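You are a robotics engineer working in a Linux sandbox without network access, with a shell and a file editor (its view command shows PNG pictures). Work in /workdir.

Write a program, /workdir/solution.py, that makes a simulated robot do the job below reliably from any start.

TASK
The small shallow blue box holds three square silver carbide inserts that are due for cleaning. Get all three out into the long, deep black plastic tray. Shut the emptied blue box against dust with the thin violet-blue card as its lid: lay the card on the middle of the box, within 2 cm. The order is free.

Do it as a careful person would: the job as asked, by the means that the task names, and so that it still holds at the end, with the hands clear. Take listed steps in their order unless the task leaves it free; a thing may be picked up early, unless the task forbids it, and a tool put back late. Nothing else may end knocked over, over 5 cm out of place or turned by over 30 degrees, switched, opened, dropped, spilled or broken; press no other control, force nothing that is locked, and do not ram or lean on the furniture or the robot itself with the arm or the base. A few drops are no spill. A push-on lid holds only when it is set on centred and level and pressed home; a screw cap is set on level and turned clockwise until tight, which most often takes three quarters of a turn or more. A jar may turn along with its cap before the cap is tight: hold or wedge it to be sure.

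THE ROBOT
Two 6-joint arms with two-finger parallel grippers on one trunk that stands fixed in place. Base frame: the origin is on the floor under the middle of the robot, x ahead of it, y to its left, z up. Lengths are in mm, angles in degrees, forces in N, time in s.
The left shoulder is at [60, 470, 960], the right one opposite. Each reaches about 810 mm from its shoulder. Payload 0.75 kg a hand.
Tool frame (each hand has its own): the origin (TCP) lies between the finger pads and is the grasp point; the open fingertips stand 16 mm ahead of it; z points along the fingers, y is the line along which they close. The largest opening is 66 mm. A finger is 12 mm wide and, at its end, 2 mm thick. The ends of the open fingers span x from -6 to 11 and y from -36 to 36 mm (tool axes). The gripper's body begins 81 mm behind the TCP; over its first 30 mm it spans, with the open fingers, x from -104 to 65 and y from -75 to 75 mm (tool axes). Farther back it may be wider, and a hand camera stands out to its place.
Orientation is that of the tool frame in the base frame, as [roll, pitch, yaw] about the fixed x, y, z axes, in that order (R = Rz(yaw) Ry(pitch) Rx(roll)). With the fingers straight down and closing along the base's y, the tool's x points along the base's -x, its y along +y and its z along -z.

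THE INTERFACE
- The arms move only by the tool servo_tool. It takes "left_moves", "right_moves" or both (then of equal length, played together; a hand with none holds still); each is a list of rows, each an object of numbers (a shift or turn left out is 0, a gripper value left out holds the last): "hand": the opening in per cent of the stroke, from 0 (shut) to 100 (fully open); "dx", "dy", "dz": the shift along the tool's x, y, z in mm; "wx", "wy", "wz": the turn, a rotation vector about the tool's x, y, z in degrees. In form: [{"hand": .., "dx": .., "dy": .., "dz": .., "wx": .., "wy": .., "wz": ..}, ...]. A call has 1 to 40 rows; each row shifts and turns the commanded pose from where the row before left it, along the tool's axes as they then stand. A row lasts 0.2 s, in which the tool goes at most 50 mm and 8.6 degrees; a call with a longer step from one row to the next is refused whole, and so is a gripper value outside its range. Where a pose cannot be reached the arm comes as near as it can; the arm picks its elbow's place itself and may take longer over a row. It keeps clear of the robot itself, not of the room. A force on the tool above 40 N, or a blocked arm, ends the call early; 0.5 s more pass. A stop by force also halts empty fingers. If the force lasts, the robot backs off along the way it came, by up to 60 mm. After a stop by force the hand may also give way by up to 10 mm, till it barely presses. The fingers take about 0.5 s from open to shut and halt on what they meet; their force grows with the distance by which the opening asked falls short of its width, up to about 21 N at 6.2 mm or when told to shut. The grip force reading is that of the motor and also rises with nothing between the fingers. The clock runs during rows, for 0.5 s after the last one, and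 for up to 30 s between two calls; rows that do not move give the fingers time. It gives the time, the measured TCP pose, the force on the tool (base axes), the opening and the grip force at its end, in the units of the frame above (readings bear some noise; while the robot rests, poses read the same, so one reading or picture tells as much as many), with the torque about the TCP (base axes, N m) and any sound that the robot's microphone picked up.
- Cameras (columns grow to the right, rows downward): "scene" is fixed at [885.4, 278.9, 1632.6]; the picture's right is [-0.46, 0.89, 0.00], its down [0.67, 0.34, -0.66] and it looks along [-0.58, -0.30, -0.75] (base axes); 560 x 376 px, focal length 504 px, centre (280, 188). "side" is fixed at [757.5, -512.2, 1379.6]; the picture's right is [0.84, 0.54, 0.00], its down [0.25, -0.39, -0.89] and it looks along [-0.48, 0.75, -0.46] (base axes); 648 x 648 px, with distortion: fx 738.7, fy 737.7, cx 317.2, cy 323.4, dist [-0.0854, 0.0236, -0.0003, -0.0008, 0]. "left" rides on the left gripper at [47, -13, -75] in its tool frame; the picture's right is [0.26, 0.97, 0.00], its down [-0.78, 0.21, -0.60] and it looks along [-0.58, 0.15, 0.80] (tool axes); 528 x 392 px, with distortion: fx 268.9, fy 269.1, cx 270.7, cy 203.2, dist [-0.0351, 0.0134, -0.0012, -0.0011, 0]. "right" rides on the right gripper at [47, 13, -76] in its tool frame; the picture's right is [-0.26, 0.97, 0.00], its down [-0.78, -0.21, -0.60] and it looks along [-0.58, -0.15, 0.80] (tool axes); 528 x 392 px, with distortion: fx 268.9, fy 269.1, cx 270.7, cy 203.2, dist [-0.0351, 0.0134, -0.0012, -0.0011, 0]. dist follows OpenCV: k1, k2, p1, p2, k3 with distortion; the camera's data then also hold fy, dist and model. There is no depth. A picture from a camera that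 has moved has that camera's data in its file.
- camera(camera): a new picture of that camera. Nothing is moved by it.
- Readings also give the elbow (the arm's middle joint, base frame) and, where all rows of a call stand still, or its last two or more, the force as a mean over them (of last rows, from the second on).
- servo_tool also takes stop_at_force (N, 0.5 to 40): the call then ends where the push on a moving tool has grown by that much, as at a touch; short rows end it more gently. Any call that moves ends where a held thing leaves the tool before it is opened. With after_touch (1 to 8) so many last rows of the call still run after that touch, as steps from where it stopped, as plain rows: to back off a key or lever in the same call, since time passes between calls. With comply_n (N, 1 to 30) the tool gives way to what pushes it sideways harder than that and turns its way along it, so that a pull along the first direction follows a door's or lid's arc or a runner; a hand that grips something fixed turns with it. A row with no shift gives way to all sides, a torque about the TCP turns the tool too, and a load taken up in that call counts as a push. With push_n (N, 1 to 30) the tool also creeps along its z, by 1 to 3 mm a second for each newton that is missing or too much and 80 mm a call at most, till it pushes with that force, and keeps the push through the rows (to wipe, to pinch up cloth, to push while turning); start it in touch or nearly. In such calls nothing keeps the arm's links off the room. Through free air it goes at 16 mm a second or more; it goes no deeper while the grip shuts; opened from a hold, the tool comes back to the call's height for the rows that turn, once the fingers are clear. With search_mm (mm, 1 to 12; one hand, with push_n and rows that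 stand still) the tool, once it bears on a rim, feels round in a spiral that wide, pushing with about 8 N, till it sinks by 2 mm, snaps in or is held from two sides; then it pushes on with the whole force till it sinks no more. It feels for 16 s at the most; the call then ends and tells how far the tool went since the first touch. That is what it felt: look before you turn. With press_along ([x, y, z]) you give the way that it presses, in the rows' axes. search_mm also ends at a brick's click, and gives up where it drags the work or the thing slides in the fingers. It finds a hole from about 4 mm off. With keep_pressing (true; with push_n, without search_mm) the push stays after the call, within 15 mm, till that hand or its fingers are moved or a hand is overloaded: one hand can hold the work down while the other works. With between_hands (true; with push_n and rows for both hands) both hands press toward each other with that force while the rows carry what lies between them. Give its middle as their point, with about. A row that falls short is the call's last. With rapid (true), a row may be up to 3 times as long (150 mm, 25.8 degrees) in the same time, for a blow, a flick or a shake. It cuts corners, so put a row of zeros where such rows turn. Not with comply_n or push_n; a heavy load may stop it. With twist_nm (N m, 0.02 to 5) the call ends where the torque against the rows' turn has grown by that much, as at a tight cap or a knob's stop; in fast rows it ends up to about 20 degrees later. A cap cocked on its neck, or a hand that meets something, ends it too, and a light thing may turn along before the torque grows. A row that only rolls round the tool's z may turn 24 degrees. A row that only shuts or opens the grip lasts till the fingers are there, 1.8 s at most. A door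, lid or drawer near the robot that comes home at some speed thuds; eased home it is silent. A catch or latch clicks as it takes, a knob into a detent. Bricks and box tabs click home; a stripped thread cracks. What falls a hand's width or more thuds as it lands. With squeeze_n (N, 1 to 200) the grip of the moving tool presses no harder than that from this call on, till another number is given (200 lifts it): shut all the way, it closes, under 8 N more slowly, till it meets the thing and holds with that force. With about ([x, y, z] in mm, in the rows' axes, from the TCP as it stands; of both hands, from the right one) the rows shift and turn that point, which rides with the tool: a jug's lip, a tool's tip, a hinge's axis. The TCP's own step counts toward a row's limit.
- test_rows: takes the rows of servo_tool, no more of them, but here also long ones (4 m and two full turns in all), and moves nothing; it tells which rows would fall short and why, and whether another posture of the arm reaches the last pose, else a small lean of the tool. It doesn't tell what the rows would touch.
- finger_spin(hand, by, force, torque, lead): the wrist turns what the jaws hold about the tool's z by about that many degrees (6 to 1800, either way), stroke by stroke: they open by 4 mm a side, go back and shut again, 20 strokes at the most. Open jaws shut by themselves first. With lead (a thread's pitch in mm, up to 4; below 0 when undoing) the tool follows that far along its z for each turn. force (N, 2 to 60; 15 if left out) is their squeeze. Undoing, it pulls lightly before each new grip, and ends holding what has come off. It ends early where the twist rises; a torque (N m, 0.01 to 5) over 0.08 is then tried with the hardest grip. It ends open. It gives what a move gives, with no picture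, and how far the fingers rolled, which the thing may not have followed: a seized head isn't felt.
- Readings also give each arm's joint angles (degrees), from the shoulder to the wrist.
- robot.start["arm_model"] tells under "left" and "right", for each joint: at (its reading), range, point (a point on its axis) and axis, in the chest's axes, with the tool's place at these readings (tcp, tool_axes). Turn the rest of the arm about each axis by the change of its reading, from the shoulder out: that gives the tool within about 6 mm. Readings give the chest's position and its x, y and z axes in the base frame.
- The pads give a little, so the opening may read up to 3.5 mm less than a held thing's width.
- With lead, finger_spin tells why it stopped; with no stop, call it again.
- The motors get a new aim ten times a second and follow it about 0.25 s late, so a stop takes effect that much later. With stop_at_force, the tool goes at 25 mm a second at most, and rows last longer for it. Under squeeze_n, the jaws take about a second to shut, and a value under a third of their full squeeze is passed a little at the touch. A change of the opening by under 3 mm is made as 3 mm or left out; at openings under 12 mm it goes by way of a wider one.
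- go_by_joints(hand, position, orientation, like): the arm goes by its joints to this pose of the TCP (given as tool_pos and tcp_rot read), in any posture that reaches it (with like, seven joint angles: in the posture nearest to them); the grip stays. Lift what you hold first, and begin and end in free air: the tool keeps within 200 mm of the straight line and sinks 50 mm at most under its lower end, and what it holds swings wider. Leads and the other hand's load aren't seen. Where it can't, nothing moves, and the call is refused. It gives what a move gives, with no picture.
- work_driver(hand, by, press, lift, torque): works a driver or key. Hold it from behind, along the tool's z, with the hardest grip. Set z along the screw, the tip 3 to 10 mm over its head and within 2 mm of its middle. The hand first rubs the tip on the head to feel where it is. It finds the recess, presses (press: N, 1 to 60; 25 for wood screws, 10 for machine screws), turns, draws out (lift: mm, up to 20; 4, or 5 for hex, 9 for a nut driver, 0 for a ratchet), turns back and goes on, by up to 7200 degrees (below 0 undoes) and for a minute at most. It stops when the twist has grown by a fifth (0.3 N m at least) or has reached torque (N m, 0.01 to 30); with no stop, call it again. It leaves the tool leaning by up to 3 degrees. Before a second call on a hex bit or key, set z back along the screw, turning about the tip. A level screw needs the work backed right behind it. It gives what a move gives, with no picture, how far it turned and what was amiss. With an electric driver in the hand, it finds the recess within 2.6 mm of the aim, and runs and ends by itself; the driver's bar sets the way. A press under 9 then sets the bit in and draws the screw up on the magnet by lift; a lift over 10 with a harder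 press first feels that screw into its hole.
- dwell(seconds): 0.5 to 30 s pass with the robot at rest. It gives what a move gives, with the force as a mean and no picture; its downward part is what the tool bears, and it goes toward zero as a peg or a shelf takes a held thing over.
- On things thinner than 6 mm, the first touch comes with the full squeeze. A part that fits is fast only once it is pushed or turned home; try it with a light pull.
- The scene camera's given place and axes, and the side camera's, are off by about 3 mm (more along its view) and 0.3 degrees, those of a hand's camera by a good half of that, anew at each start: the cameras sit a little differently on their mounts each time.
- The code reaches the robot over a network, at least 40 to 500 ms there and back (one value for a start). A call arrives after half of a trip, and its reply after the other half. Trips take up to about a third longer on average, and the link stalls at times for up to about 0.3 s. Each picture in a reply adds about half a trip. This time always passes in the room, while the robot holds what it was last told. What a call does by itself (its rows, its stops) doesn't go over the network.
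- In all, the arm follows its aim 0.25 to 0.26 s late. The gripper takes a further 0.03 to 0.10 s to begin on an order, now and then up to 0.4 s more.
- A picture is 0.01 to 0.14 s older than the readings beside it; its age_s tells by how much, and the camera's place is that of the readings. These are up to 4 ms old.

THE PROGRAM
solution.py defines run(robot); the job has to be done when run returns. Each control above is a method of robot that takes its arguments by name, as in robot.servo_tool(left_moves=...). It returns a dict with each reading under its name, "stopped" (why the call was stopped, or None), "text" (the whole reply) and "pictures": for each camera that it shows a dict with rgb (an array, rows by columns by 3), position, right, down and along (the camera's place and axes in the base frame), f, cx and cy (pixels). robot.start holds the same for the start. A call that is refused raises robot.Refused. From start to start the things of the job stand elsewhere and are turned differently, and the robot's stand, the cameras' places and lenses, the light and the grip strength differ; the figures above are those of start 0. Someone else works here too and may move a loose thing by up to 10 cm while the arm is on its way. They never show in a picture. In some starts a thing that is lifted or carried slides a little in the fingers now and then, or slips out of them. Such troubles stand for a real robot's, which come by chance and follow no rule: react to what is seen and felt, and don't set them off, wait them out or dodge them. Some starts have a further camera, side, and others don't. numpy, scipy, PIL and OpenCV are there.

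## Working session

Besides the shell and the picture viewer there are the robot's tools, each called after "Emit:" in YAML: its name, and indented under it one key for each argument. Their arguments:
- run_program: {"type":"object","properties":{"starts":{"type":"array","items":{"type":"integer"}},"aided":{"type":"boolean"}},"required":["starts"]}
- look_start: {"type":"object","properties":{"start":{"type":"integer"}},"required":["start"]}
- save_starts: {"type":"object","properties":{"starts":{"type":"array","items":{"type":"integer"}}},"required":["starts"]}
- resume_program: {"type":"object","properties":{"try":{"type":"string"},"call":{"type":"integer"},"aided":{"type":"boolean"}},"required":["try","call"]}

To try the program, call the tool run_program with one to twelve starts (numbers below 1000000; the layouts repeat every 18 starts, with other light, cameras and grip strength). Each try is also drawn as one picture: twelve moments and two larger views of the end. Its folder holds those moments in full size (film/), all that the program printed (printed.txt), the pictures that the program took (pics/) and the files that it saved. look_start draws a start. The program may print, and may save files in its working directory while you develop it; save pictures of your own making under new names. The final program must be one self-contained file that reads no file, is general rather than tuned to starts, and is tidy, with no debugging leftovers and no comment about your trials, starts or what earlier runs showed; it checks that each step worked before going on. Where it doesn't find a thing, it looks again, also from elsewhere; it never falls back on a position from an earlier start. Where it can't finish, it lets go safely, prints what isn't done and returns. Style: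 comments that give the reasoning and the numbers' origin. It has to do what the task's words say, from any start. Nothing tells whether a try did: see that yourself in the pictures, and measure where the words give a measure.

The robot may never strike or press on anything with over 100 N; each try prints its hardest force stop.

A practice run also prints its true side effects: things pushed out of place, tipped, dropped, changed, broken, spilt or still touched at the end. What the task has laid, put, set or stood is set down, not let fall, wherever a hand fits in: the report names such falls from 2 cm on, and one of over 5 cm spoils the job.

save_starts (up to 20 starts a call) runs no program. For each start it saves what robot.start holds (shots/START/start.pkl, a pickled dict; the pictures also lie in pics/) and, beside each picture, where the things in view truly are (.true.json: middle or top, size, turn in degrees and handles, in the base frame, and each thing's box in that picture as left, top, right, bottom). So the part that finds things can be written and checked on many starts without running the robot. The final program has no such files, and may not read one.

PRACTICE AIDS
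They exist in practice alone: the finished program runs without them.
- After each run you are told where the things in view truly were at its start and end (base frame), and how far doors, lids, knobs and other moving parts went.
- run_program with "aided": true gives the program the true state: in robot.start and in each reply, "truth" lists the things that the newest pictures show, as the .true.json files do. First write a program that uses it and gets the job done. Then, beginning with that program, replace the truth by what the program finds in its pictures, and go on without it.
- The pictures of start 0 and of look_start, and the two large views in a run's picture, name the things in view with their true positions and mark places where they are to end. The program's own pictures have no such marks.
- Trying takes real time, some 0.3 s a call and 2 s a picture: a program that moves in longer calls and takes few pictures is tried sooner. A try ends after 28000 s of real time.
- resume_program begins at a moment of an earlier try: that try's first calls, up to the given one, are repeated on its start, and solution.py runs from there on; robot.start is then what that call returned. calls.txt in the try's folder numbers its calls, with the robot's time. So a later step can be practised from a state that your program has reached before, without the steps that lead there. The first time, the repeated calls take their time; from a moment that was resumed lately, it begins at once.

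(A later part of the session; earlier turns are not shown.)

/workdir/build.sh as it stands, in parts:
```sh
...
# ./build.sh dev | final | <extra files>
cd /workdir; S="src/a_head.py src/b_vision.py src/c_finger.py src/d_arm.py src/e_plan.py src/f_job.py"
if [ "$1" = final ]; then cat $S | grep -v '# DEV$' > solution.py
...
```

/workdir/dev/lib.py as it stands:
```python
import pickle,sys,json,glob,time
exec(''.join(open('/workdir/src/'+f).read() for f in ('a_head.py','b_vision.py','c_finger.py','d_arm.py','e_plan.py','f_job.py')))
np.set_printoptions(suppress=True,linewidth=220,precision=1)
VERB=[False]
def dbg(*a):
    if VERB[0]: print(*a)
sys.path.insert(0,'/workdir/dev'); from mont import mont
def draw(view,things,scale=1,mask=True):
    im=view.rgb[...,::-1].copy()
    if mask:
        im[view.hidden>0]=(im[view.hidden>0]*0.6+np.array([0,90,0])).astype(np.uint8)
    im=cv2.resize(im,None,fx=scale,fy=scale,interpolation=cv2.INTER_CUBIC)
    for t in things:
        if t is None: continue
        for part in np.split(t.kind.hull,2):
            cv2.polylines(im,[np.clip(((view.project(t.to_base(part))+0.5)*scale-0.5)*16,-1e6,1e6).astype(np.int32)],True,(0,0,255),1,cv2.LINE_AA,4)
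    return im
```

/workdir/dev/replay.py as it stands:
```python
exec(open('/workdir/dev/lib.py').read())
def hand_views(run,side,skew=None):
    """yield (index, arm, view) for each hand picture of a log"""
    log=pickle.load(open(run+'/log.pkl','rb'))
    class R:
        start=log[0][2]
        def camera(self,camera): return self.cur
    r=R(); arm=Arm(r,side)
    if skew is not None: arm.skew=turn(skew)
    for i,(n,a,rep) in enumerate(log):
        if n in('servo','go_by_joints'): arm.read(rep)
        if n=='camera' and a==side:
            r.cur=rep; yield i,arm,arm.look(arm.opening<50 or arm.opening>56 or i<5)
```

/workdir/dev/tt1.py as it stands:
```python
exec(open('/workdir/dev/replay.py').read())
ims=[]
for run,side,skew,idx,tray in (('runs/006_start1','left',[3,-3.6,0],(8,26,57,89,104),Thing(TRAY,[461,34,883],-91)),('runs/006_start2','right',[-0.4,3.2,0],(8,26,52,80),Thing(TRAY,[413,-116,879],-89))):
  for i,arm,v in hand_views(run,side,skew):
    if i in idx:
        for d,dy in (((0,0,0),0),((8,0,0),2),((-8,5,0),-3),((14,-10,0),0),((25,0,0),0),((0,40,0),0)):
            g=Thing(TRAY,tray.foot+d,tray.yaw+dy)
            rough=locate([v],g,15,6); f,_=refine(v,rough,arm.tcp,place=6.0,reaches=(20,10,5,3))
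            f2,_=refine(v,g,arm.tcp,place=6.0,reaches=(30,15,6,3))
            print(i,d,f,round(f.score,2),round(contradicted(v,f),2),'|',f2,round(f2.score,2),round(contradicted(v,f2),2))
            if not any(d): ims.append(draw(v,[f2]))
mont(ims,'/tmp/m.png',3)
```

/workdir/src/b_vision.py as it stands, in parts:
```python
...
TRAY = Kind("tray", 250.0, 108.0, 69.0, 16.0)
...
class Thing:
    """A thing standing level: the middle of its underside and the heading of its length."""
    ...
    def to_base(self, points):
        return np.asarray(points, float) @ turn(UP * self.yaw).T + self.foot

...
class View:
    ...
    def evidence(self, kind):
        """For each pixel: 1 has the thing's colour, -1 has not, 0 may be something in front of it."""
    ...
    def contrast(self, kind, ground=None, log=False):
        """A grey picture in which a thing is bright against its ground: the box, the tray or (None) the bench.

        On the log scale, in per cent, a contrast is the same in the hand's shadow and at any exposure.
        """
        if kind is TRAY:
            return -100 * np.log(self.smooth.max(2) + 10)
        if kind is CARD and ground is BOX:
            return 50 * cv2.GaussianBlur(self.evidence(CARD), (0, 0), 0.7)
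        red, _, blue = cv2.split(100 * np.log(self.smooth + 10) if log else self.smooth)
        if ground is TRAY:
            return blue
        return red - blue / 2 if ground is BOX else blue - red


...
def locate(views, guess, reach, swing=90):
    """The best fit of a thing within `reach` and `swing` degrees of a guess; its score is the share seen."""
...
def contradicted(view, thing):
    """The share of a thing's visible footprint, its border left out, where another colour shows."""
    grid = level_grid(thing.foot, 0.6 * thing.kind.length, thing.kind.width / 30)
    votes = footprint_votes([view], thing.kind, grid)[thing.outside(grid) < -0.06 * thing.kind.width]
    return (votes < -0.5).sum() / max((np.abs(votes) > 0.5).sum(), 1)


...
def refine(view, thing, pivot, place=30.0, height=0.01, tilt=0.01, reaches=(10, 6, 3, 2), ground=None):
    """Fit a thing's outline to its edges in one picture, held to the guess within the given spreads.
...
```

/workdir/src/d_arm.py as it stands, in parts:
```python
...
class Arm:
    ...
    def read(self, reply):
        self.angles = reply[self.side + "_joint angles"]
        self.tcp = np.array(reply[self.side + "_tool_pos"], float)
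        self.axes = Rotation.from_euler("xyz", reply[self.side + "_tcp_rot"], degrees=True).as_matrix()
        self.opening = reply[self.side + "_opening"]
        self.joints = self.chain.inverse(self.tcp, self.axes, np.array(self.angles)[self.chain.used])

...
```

```bash
cd /workdir && python3 - <<'E'
p='src/b_vision.py'; s=open(p).read()
s=s.replace('''            return -100 * np.log(self.smooth.max(2) + 10)
''','''            # Brightness tells the rim from shadows on the bench, and colour from dark wood beside it.
            value = self.smooth.max(2)
            value = np.where(self.evidence(TRAY) > 0, value, np.maximum(value, 0.6 * np.percentile(value, 98)))
            return cv2.GaussianBlur(-100 * np.log(value + 10), (0, 0), 0.7)
''')
open(p,'w').write(s)
E
python3 dev/tt1.py
```

```text
8 (0, 0, 0) tray at (462.8, 33.6, 883.0), turned -91.0 0.88 0.0 | tray at (462.8, 33.6, 883.0), turned -91.0 0.88 0.0
8 (8, 0, 0) tray at (462.8, 33.6, 883.0), turned -91.0 0.88 0.0 | tray at (462.8, 33.6, 883.0), turned -91.0 0.88 0.0
8 (-8, 5, 0) tray at (462.8, 33.6, 883.0), turned -91.0 0.88 0.0 | tray at (462.8, 33.6, 883.0), turned -91.0 0.88 0.0
8 (14, -10, 0) tray at (462.8, 33.5, 883.0), turned -91.0 0.88 0.0 | tray at (462.8, 33.5, 883.0), turned -91.0 0.88 0.0
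8 (25, 0, 0) tray at (462.8, 33.5, 883.0), turned -91.0 0.88 0.0 | tray at (462.8, 33.6, 883.0), turned -91.0 0.88 0.0
8 (0, 40, 0) tray at (462.8, 33.6, 883.0), turned -91.0 0.88 0.0 | tray at (463.9, 99.6, 883.0), turned -91.0 0.49 0.27
26 (0, 0, 0) tray at (457.5, 29.8, 883.0), turned -91.6 0.73 0.0 | tray at (457.4, 29.8, 883.0), turned -91.6 0.72 0.0
26 (8, 0, 0) tray at (457.4, 32.2, 883.0), turned -91.8 0.66 0.0 | tray at (457.5, 29.8, 883.0), turned -91.6 0.73 0.0
26 (-8, 5, 0) tray at (457.4, 29.8, 883.0), turned -91.7 0.73 0.0 | tray at (457.4, 29.8, 883.0), turned -91.7 0.73 0.0
26 (14, -10, 0) tray at (457.5, 29.8, 883.0), turned -91.6 0.72 0.0 | tray at (447.9, 30.2, 883.0), turned -103.0 0.26 0.01
26 (25, 0, 0) tray at (457.5, 29.8, 883.0), turned -91.6 0.73 0.0 | tray at (481.8, 30.5, 883.0), turned -88.6 0.25 0.08
26 (0, 40, 0) tray at (458.2, 58.6, 883.0), turned -91.7 0.74 0.08 | tray at (459.3, 94.2, 883.0), turned -91.7 0.92 0.24
57 (0, 0, 0) tray at (457.1, 30.2, 883.0), turned -98.8 0.35 0.01 | tray at (457.2, 30.2, 883.0), turned -98.7 0.35 0.01
57 (8, 0, 0) tray at (457.2, 30.2, 883.0), turned -98.8 0.33 0.01 | tray at (463.5, 31.8, 883.0), turned -91.9 0.93 0.0
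57 (-8, 5, 0) tray at (457.1, 30.2, 883.0), turned -98.8 0.34 0.01 | tray at (457.3, 30.2, 883.0), turned -98.7 0.36 0.01
57 (14, -10, 0) tray at (457.1, 30.2, 883.0), turned -98.8 0.33 0.01 | tray at (463.5, 31.7, 883.0), turned -91.9 0.94 0.0
57 (25, 0, 0) tray at (463.5, 31.8, 883.0), turned -91.9 0.91 0.0 | tray at (479.2, 33.2, 883.0), turned -88.7 0.2 0.05
57 (0, 40, 0) tray at (461.9, 60.6, 883.0), turned -98.9 0.26 0.11 | tray at (465.7, 86.6, 883.0), turned -98.7 0.31 0.19
89 (0, 0, 0) tray at (467.5, 32.7, 883.0), turned -91.9 0.97 0.03 | tray at (467.5, 32.6, 883.0), turned -91.8 0.97 0.03
89 (8, 0, 0) tray at (467.5, 32.6, 883.0), turned -91.9 0.97 0.03 | tray at (467.5, 32.7, 883.0), turned -91.9 0.97 0.04
89 (-8, 5, 0) tray at (467.5, 32.7, 883.0), turned -91.9 0.97 0.03 | tray at (465.9, 32.6, 883.0), turned -98.8 0.51 0.03
89 (14, -10, 0) tray at (467.6, 32.7, 883.0), turned -91.9 0.97 0.03 | tray at (467.6, 32.6, 883.0), turned -91.9 0.97 0.03
89 (25, 0, 0) tray at (467.6, 32.7, 883.0), turned -91.9 0.97 0.03 | tray at (480.9, 32.5, 883.0), turned -90.0 0.25 0.09
89 (0, 40, 0) tray at (469.2, 81.1, 883.0), turned -91.9 0.78 0.23 | tray at (469.1, 81.2, 883.0), turned -91.9 0.78 0.23
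104 (0, 0, 0) tray at (463.9, 29.2, 883.0), turned -91.9 0.72 0.07 | tray at (463.9, 29.1, 883.0), turned -91.9 0.73 0.07
104 (8, 0, 0) tray at (463.9, 29.1, 883.0), turned -91.9 0.74 0.07 | tray at (463.9, 29.2, 883.0), turned -91.9 0.72 0.07
104 (-8, 5, 0) tray at (463.9, 29.2, 883.0), turned -91.9 0.73 0.07 | tray at (463.9, 29.2, 883.0), turned -91.9 0.74 0.07
104 (14, -10, 0) tray at (463.9, 29.1, 883.0), turned -91.9 0.74 0.07 | tray at (463.9, 29.2, 883.0), turned -91.9 0.72 0.07
104 (25, 0, 0) tray at (463.9, 29.1, 883.0), turned -91.9 0.72 0.07 | tray at (464.0, 29.2, 883.0), turned -91.9 0.72 0.07
104 (0, 40, 0) tray at (464.9, 59.5, 883.0), turned -92.0 0.45 0.23 | tray at (465.2, 111.0, 883.0), turned -89.9 0.31 0.45
8 (0, 0, 0) tray at (408.6, -115.4, 879.0), turned -87.4 0.49 0.01 | tray at (412.5, -115.3, 879.0), turned -90.2 0.75 0.01
8 (8, 0, 0) tray at (408.6, -115.4, 879.0), turned -87.4 0.5 0.01 | tray at (412.5, -115.3, 879.0), turned -90.2 0.75 0.01
8 (-8, 5, 0) tray at (408.6, -115.4, 879.0), turned -87.4 0.48 0.01 | tray at (408.5, -115.4, 879.0), turned -87.5 0.49 0.01
8 (14, -10, 0) tray at (412.5, -115.3, 879.0), turned -90.2 0.76 0.01 | tray at (412.5, -115.4, 879.0), turned -90.2 0.76 0.01
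8 (25, 0, 0) tray at (416.7, -115.5, 879.0), turned -94.4 0.31 0.01 | tray at (417.3, -115.5, 879.0), turned -94.7 0.31 0.02
8 (0, 40, 0) tray at (408.6, -115.4, 879.0), turned -87.4 0.47 0.01 | tray at (412.4, -115.3, 879.0), turned -90.2 0.75 0.01
26 (0, 0, 0) tray at (409.7, -115.3, 879.0), turned -88.2 0.78 0.0 | tray at (413.0, -113.0, 879.0), turned -81.6 0.35 0.0
26 (8, 0, 0) tray at (412.2, -112.9, 879.0), turned -81.0 0.31 0.0 | tray at (412.9, -112.9, 879.0), turned -81.5 0.34 0.0
26 (-8, 5, 0) tray at (409.7, -115.4, 879.0), turned -88.2 0.86 0.0 | tray at (409.2, -116.2, 879.0), turned -91.1 0.67 0.0
26 (14, -10, 0) tray at (415.0, -113.9, 879.0), turned -84.1 0.4 0.01 | tray at (415.5, -114.0, 879.0), turned -84.5 0.38 0.01
26 (25, 0, 0) tray at (415.5, -114.0, 879.0), turned -84.6 0.39 0.01 | tray at (431.5, -116.6, 879.0), turned -91.1 0.13 0.1
26 (0, 40, 0) tray at (409.3, -92.1, 879.0), turned -81.2 0.23 0.0 | tray at (409.9, -92.5, 879.0), turned -81.5 0.22 0.0
52 (0, 0, 0) tray at (415.9, -115.9, 879.0), turned -89.4 0.89 0.05 | tray at (415.9, -115.9, 879.0), turned -89.4 0.91 0.05
52 (8, 0, 0) tray at (416.0, -115.9, 879.0), turned -89.3 0.91 0.05 | tray at (416.0, -115.9, 879.0), turned -89.4 0.91 0.05
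52 (-8, 5, 0) tray at (415.9, -115.9, 879.0), turned -89.4 0.9 0.05 | tray at (416.0, -115.9, 879.0), turned -89.3 0.91 0.05
52 (14, -10, 0) tray at (416.0, -115.9, 879.0), turned -89.4 0.91 0.05 | tray at (416.0, -115.9, 879.0), turned -89.4 0.9 0.05
52 (25, 0, 0) tray at (416.0, -116.0, 879.0), turned -89.4 0.91 0.05 | tray at (438.0, -116.0, 879.0), turned -89.0 0.0 0.2
52 (0, 40, 0) tray at (415.8, -93.9, 879.0), turned -89.0 0.75 0.05 | tray at (416.2, -115.4, 879.0), turned -88.5 0.88 0.05
80 (0, 0, 0) tray at (419.4, -116.4, 879.0), turned -88.3 0.71 0.03 | tray at (419.4, -116.4, 879.0), turned -88.3 0.71 0.03
80 (8, 0, 0) tray at (419.5, -116.4, 879.0), turned -88.3 0.7 0.03 | tray at (419.5, -116.4, 879.0), turned -88.3 0.7 0.03
80 (-8, 5, 0) tray at (419.4, -116.4, 879.0), turned -88.3 0.71 0.03 | tray at (419.4, -116.4, 879.0), turned -88.3 0.69 0.03
80 (14, -10, 0) tray at (419.4, -116.4, 879.0), turned -88.3 0.71 0.03 | tray at (419.5, -116.4, 879.0), turned -88.3 0.69 0.03
80 (25, 0, 0) tray at (419.5, -116.4, 879.0), turned -88.3 0.7 0.03 | tray at (429.8, -117.3, 879.0), turned -91.1 0.19 0.08
80 (0, 40, 0) tray at (419.4, -116.2, 879.0), turned -88.3 0.72 0.03 | tray at (419.4, -116.2, 879.0), turned -88.3 0.72 0.03
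```

```bash
cd /workdir && cat >> src/b_vision.py <<'E'


def fit_tray(view, guess):
    """The tray's rim in a view from above it, near a guess.

    Shadows and dark things beside the rim make false edges, and a single fit may settle on them.
    Only the true place fits on both sides at once, so the best of several starts is taken.
    """
    rough = locate([view], guess, 30, 6)
    starts = [Thing(TRAY, rough.to_base([0, side, 0]), guess.yaw + swing) for side in (0, 5, -5) for swing in (0, 3, -3)]
    fits = [refine(view, start, view.position, place=5.0, reaches=(12, 7, 4, 3))[0] for start in starts]
    return max(fits, key=lambda fit: fit.score)
E
cat > dev/tt1.py <<'E'
exec(open('/workdir/dev/replay.py').read())
ims=[]
for run,side,skew,idx,tray in (('runs/006_start1','left',[3,-3.6,0],(8,26,57,89,104),Thing(TRAY,[461,34,883],-91)),('runs/006_start2','right',[-0.4,3.2,0],(8,26,52,80),Thing(TRAY,[413,-116,879],-89))):
  for i,arm,v in hand_views(run,side,skew):
    if i in idx:
        for d,dy in (((0,0,0),0),((8,0,0),2),((-8,5,0),-3),((14,-10,0),0),((25,0,0),0),((0,40,0),0),((0,-40,0),0),((50,0,0),0),((0,0,0),10)):
            g=Thing(TRAY,tray.foot+d,tray.yaw+dy); t=time.time()
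            f=fit_tray(v,g)
            print(i,d,dy,f,round(f.score,2),round(contradicted(v,f),2),round(time.time()-t,2))
E
python3 dev/tt1.py
```

```text
8 (0, 0, 0) 0 tray at (462.8, 33.6, 883.0), turned -91.0 0.88 0.0 0.38
8 (8, 0, 0) 2 tray at (462.8, 33.5, 883.0), turned -91.0 0.88 0.0 0.38
8 (-8, 5, 0) -3 tray at (462.8, 33.6, 883.0), turned -91.0 0.88 0.0 0.38
8 (14, -10, 0) 0 tray at (462.8, 33.5, 883.0), turned -91.0 0.88 0.0 0.37
8 (25, 0, 0) 0 tray at (462.8, 33.6, 883.0), turned -91.0 0.88 0.0 0.36
8 (0, 40, 0) 0 tray at (462.8, 33.6, 883.0), turned -91.0 0.88 0.0 0.35
8 (0, -40, 0) 0 tray at (462.8, 33.5, 883.0), turned -91.0 0.88 0.0 0.36
8 (50, 0, 0) 0 tray at (468.6, 33.4, 883.0), turned -90.5 0.56 0.0 0.36
8 (0, 0, 0) 10 tray at (462.3, 33.4, 883.0), turned -90.0 0.96 0.0 0.38
26 (0, 0, 0) 0 tray at (457.4, 29.8, 883.0), turned -91.6 0.73 0.0 0.39
26 (8, 0, 0) 2 tray at (457.5, 29.8, 883.0), turned -91.6 0.73 0.0 0.39
26 (-8, 5, 0) -3 tray at (457.4, 29.8, 883.0), turned -91.7 0.73 0.0 0.39
26 (14, -10, 0) 0 tray at (457.4, 29.8, 883.0), turned -91.7 0.73 0.0 0.41
26 (25, 0, 0) 0 tray at (457.4, 29.8, 883.0), turned -91.7 0.73 0.0 0.41
26 (0, 40, 0) 0 tray at (457.8, 44.9, 883.0), turned -91.7 0.63 0.02 0.4
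26 (0, -40, 0) 0 tray at (457.4, 29.8, 883.0), turned -91.7 0.73 0.0 0.39
26 (50, 0, 0) 0 tray at (482.1, 30.6, 883.0), turned -88.5 0.25 0.08 0.39
26 (0, 0, 0) 10 tray at (457.5, 29.8, 883.0), turned -91.6 0.73 0.0 0.4
57 (0, 0, 0) 0 tray at (463.5, 31.7, 883.0), turned -91.9 0.95 0.0 0.35
57 (8, 0, 0) 2 tray at (463.5, 31.7, 883.0), turned -91.9 0.97 0.0 0.34
57 (-8, 5, 0) -3 tray at (463.5, 31.7, 883.0), turned -91.9 0.95 0.0 0.36
57 (14, -10, 0) 0 tray at (463.5, 31.7, 883.0), turned -91.9 0.97 0.0 0.36
57 (25, 0, 0) 0 tray at (463.5, 31.7, 883.0), turned -91.9 0.96 0.0 0.36
57 (0, 40, 0) 0 tray at (463.5, 31.8, 883.0), turned -91.9 0.95 0.0 0.35
57 (0, -40, 0) 0 tray at (463.4, 31.7, 883.0), turned -91.9 0.94 0.0 0.37
57 (50, 0, 0) 0 tray at (478.5, 33.6, 883.0), turned -87.8 0.22 0.02 0.35
57 (0, 0, 0) 10 tray at (463.5, 31.7, 883.0), turned -91.9 0.94 0.0 0.35
89 (0, 0, 0) 0 tray at (467.5, 32.7, 883.0), turned -91.8 0.97 0.03 0.32
89 (8, 0, 0) 2 tray at (467.5, 32.7, 883.0), turned -91.8 0.97 0.03 0.33
89 (-8, 5, 0) -3 tray at (467.6, 32.7, 883.0), turned -91.9 0.98 0.04 0.32
89 (14, -10, 0) 0 tray at (467.5, 32.7, 883.0), turned -91.9 0.97 0.03 0.34
89 (25, 0, 0) 0 tray at (467.5, 32.7, 883.0), turned -91.8 0.97 0.03 0.32
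89 (0, 40, 0) 0 tray at (467.6, 32.7, 883.0), turned -91.9 0.97 0.04 0.31
89 (0, -40, 0) 0 tray at (467.5, 32.6, 883.0), turned -91.9 0.97 0.03 0.32
89 (50, 0, 0) 0 tray at (480.7, 32.5, 883.0), turned -89.9 0.25 0.09 0.31
89 (0, 0, 0) 10 tray at (467.5, 32.7, 883.0), turned -91.8 0.97 0.03 0.32
104 (0, 0, 0) 0 tray at (463.9, 29.2, 883.0), turned -91.9 0.75 0.07 0.35
104 (8, 0, 0) 2 tray at (464.3, 29.3, 883.0), turned -90.9 0.78 0.08 0.36
104 (-8, 5, 0) -3 tray at (463.6, 29.2, 883.0), turned -92.5 0.77 0.07 0.36
104 (14, -10, 0) 0 tray at (463.9, 29.2, 883.0), turned -91.9 0.74 0.07 0.35
104 (25, 0, 0) 0 tray at (463.9, 29.2, 883.0), turned -91.9 0.74 0.07 0.35
104 (0, 40, 0) 0 tray at (464.4, 42.3, 883.0), turned -91.8 0.56 0.12 0.38
104 (0, -40, 0) 0 tray at (463.9, 29.2, 883.0), turned -91.9 0.75 0.07 0.36
104 (50, 0, 0) 0 tray at (463.9, 29.2, 883.0), turned -91.9 0.72 0.07 0.35
104 (0, 0, 0) 10 tray at (464.0, 29.2, 883.0), turned -91.8 0.75 0.07 0.36
8 (0, 0, 0) 0 tray at (412.5, -115.3, 879.0), turned -90.2 0.76 0.01 0.34
8 (8, 0, 0) 2 tray at (412.5, -115.3, 879.0), turned -90.2 0.76 0.01 0.36
8 (-8, 5, 0) -3 tray at (412.5, -115.4, 879.0), turned -90.2 0.76 0.01 0.34
8 (14, -10, 0) 0 tray at (412.5, -115.3, 879.0), turned -90.2 0.76 0.01 0.34
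8 (25, 0, 0) 0 tray at (412.5, -115.3, 879.0), turned -90.2 0.76 0.01 0.38
8 (0, 40, 0) 0 tray at (412.5, -115.3, 879.0), turned -90.2 0.76 0.01 0.37
8 (0, -40, 0) 0 tray at (412.5, -115.4, 879.0), turned -90.2 0.76 0.01 0.36
8 (50, 0, 0) 0 tray at (422.0, -115.2, 879.0), turned -88.0 0.38 0.04 0.35
8 (0, 0, 0) 10 tray at (408.7, -115.5, 879.0), turned -87.0 0.53 0.01 0.36
26 (0, 0, 0) 0 tray at (409.7, -115.3, 879.0), turned -88.2 0.78 0.0 0.34
26 (8, 0, 0) 2 tray at (409.6, -115.4, 879.0), turned -88.9 0.83 0.0 0.33
26 (-8, 5, 0) -3 tray at (409.2, -116.2, 879.0), turned -91.2 0.67 0.0 0.33
26 (14, -10, 0) 0 tray at (409.6, -115.4, 879.0), turned -88.7 0.83 0.0 0.33
26 (25, 0, 0) 0 tray at (409.7, -115.3, 879.0), turned -88.2 0.85 0.0 0.33
26 (0, 40, 0) 0 tray at (409.7, -115.2, 879.0), turned -88.2 0.78 0.0 0.35
26 (0, -40, 0) 0 tray at (409.5, -115.5, 879.0), turned -89.0 0.81 0.0 0.36
26 (50, 0, 0) 0 tray at (428.3, -117.6, 879.0), turned -93.4 0.18 0.07 0.3
26 (0, 0, 0) 10 tray at (409.7, -115.3, 879.0), turned -88.2 0.85 0.0 0.34
52 (0, 0, 0) 0 tray at (415.9, -115.9, 879.0), turned -89.4 0.9 0.05 0.38
52 (8, 0, 0) 2 tray at (416.0, -115.9, 879.0), turned -89.3 0.92 0.05 0.38
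52 (-8, 5, 0) -3 tray at (416.0, -115.9, 879.0), turned -89.4 0.91 0.05 0.37
52 (14, -10, 0) 0 tray at (416.0, -116.0, 879.0), turned -89.4 0.91 0.05 0.36
52 (25, 0, 0) 0 tray at (416.0, -115.9, 879.0), turned -89.4 0.92 0.05 0.35
52 (0, 40, 0) 0 tray at (416.0, -115.8, 879.0), turned -89.4 0.91 0.05 0.36
52 (0, -40, 0) 0 tray at (416.0, -116.0, 879.0), turned -89.3 0.92 0.05 0.35
52 (50, 0, 0) 0 tray at (425.0, -117.6, 879.0), turned -93.2 0.17 0.06 0.28
52 (0, 0, 0) 10 tray at (416.5, -115.2, 879.0), turned -87.2 0.93 0.05 0.35
80 (0, 0, 0) 0 tray at (419.4, -116.4, 879.0), turned -88.3 0.71 0.03 0.33
80 (8, 0, 0) 2 tray at (419.5, -116.4, 879.0), turned -88.3 0.71 0.03 0.32
80 (-8, 5, 0) -3 tray at (419.4, -116.4, 879.0), turned -88.4 0.72 0.03 0.32
80 (14, -10, 0) 0 tray at (419.5, -116.4, 879.0), turned -88.3 0.71 0.03 0.33
80 (25, 0, 0) 0 tray at (419.4, -116.4, 879.0), turned -88.3 0.71 0.03 0.33
80 (0, 40, 0) 0 tray at (419.5, -116.3, 879.0), turned -88.3 0.72 0.03 0.33
80 (0, -40, 0) 0 tray at (419.4, -116.4, 879.0), turned -88.3 0.71 0.03 0.33
80 (50, 0, 0) 0 tray at (419.5, -116.4, 879.0), turned -88.3 0.7 0.03 0.32
80 (0, 0, 0) 10 tray at (419.5, -116.3, 879.0), turned -88.2 0.73 0.03 0.34
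```

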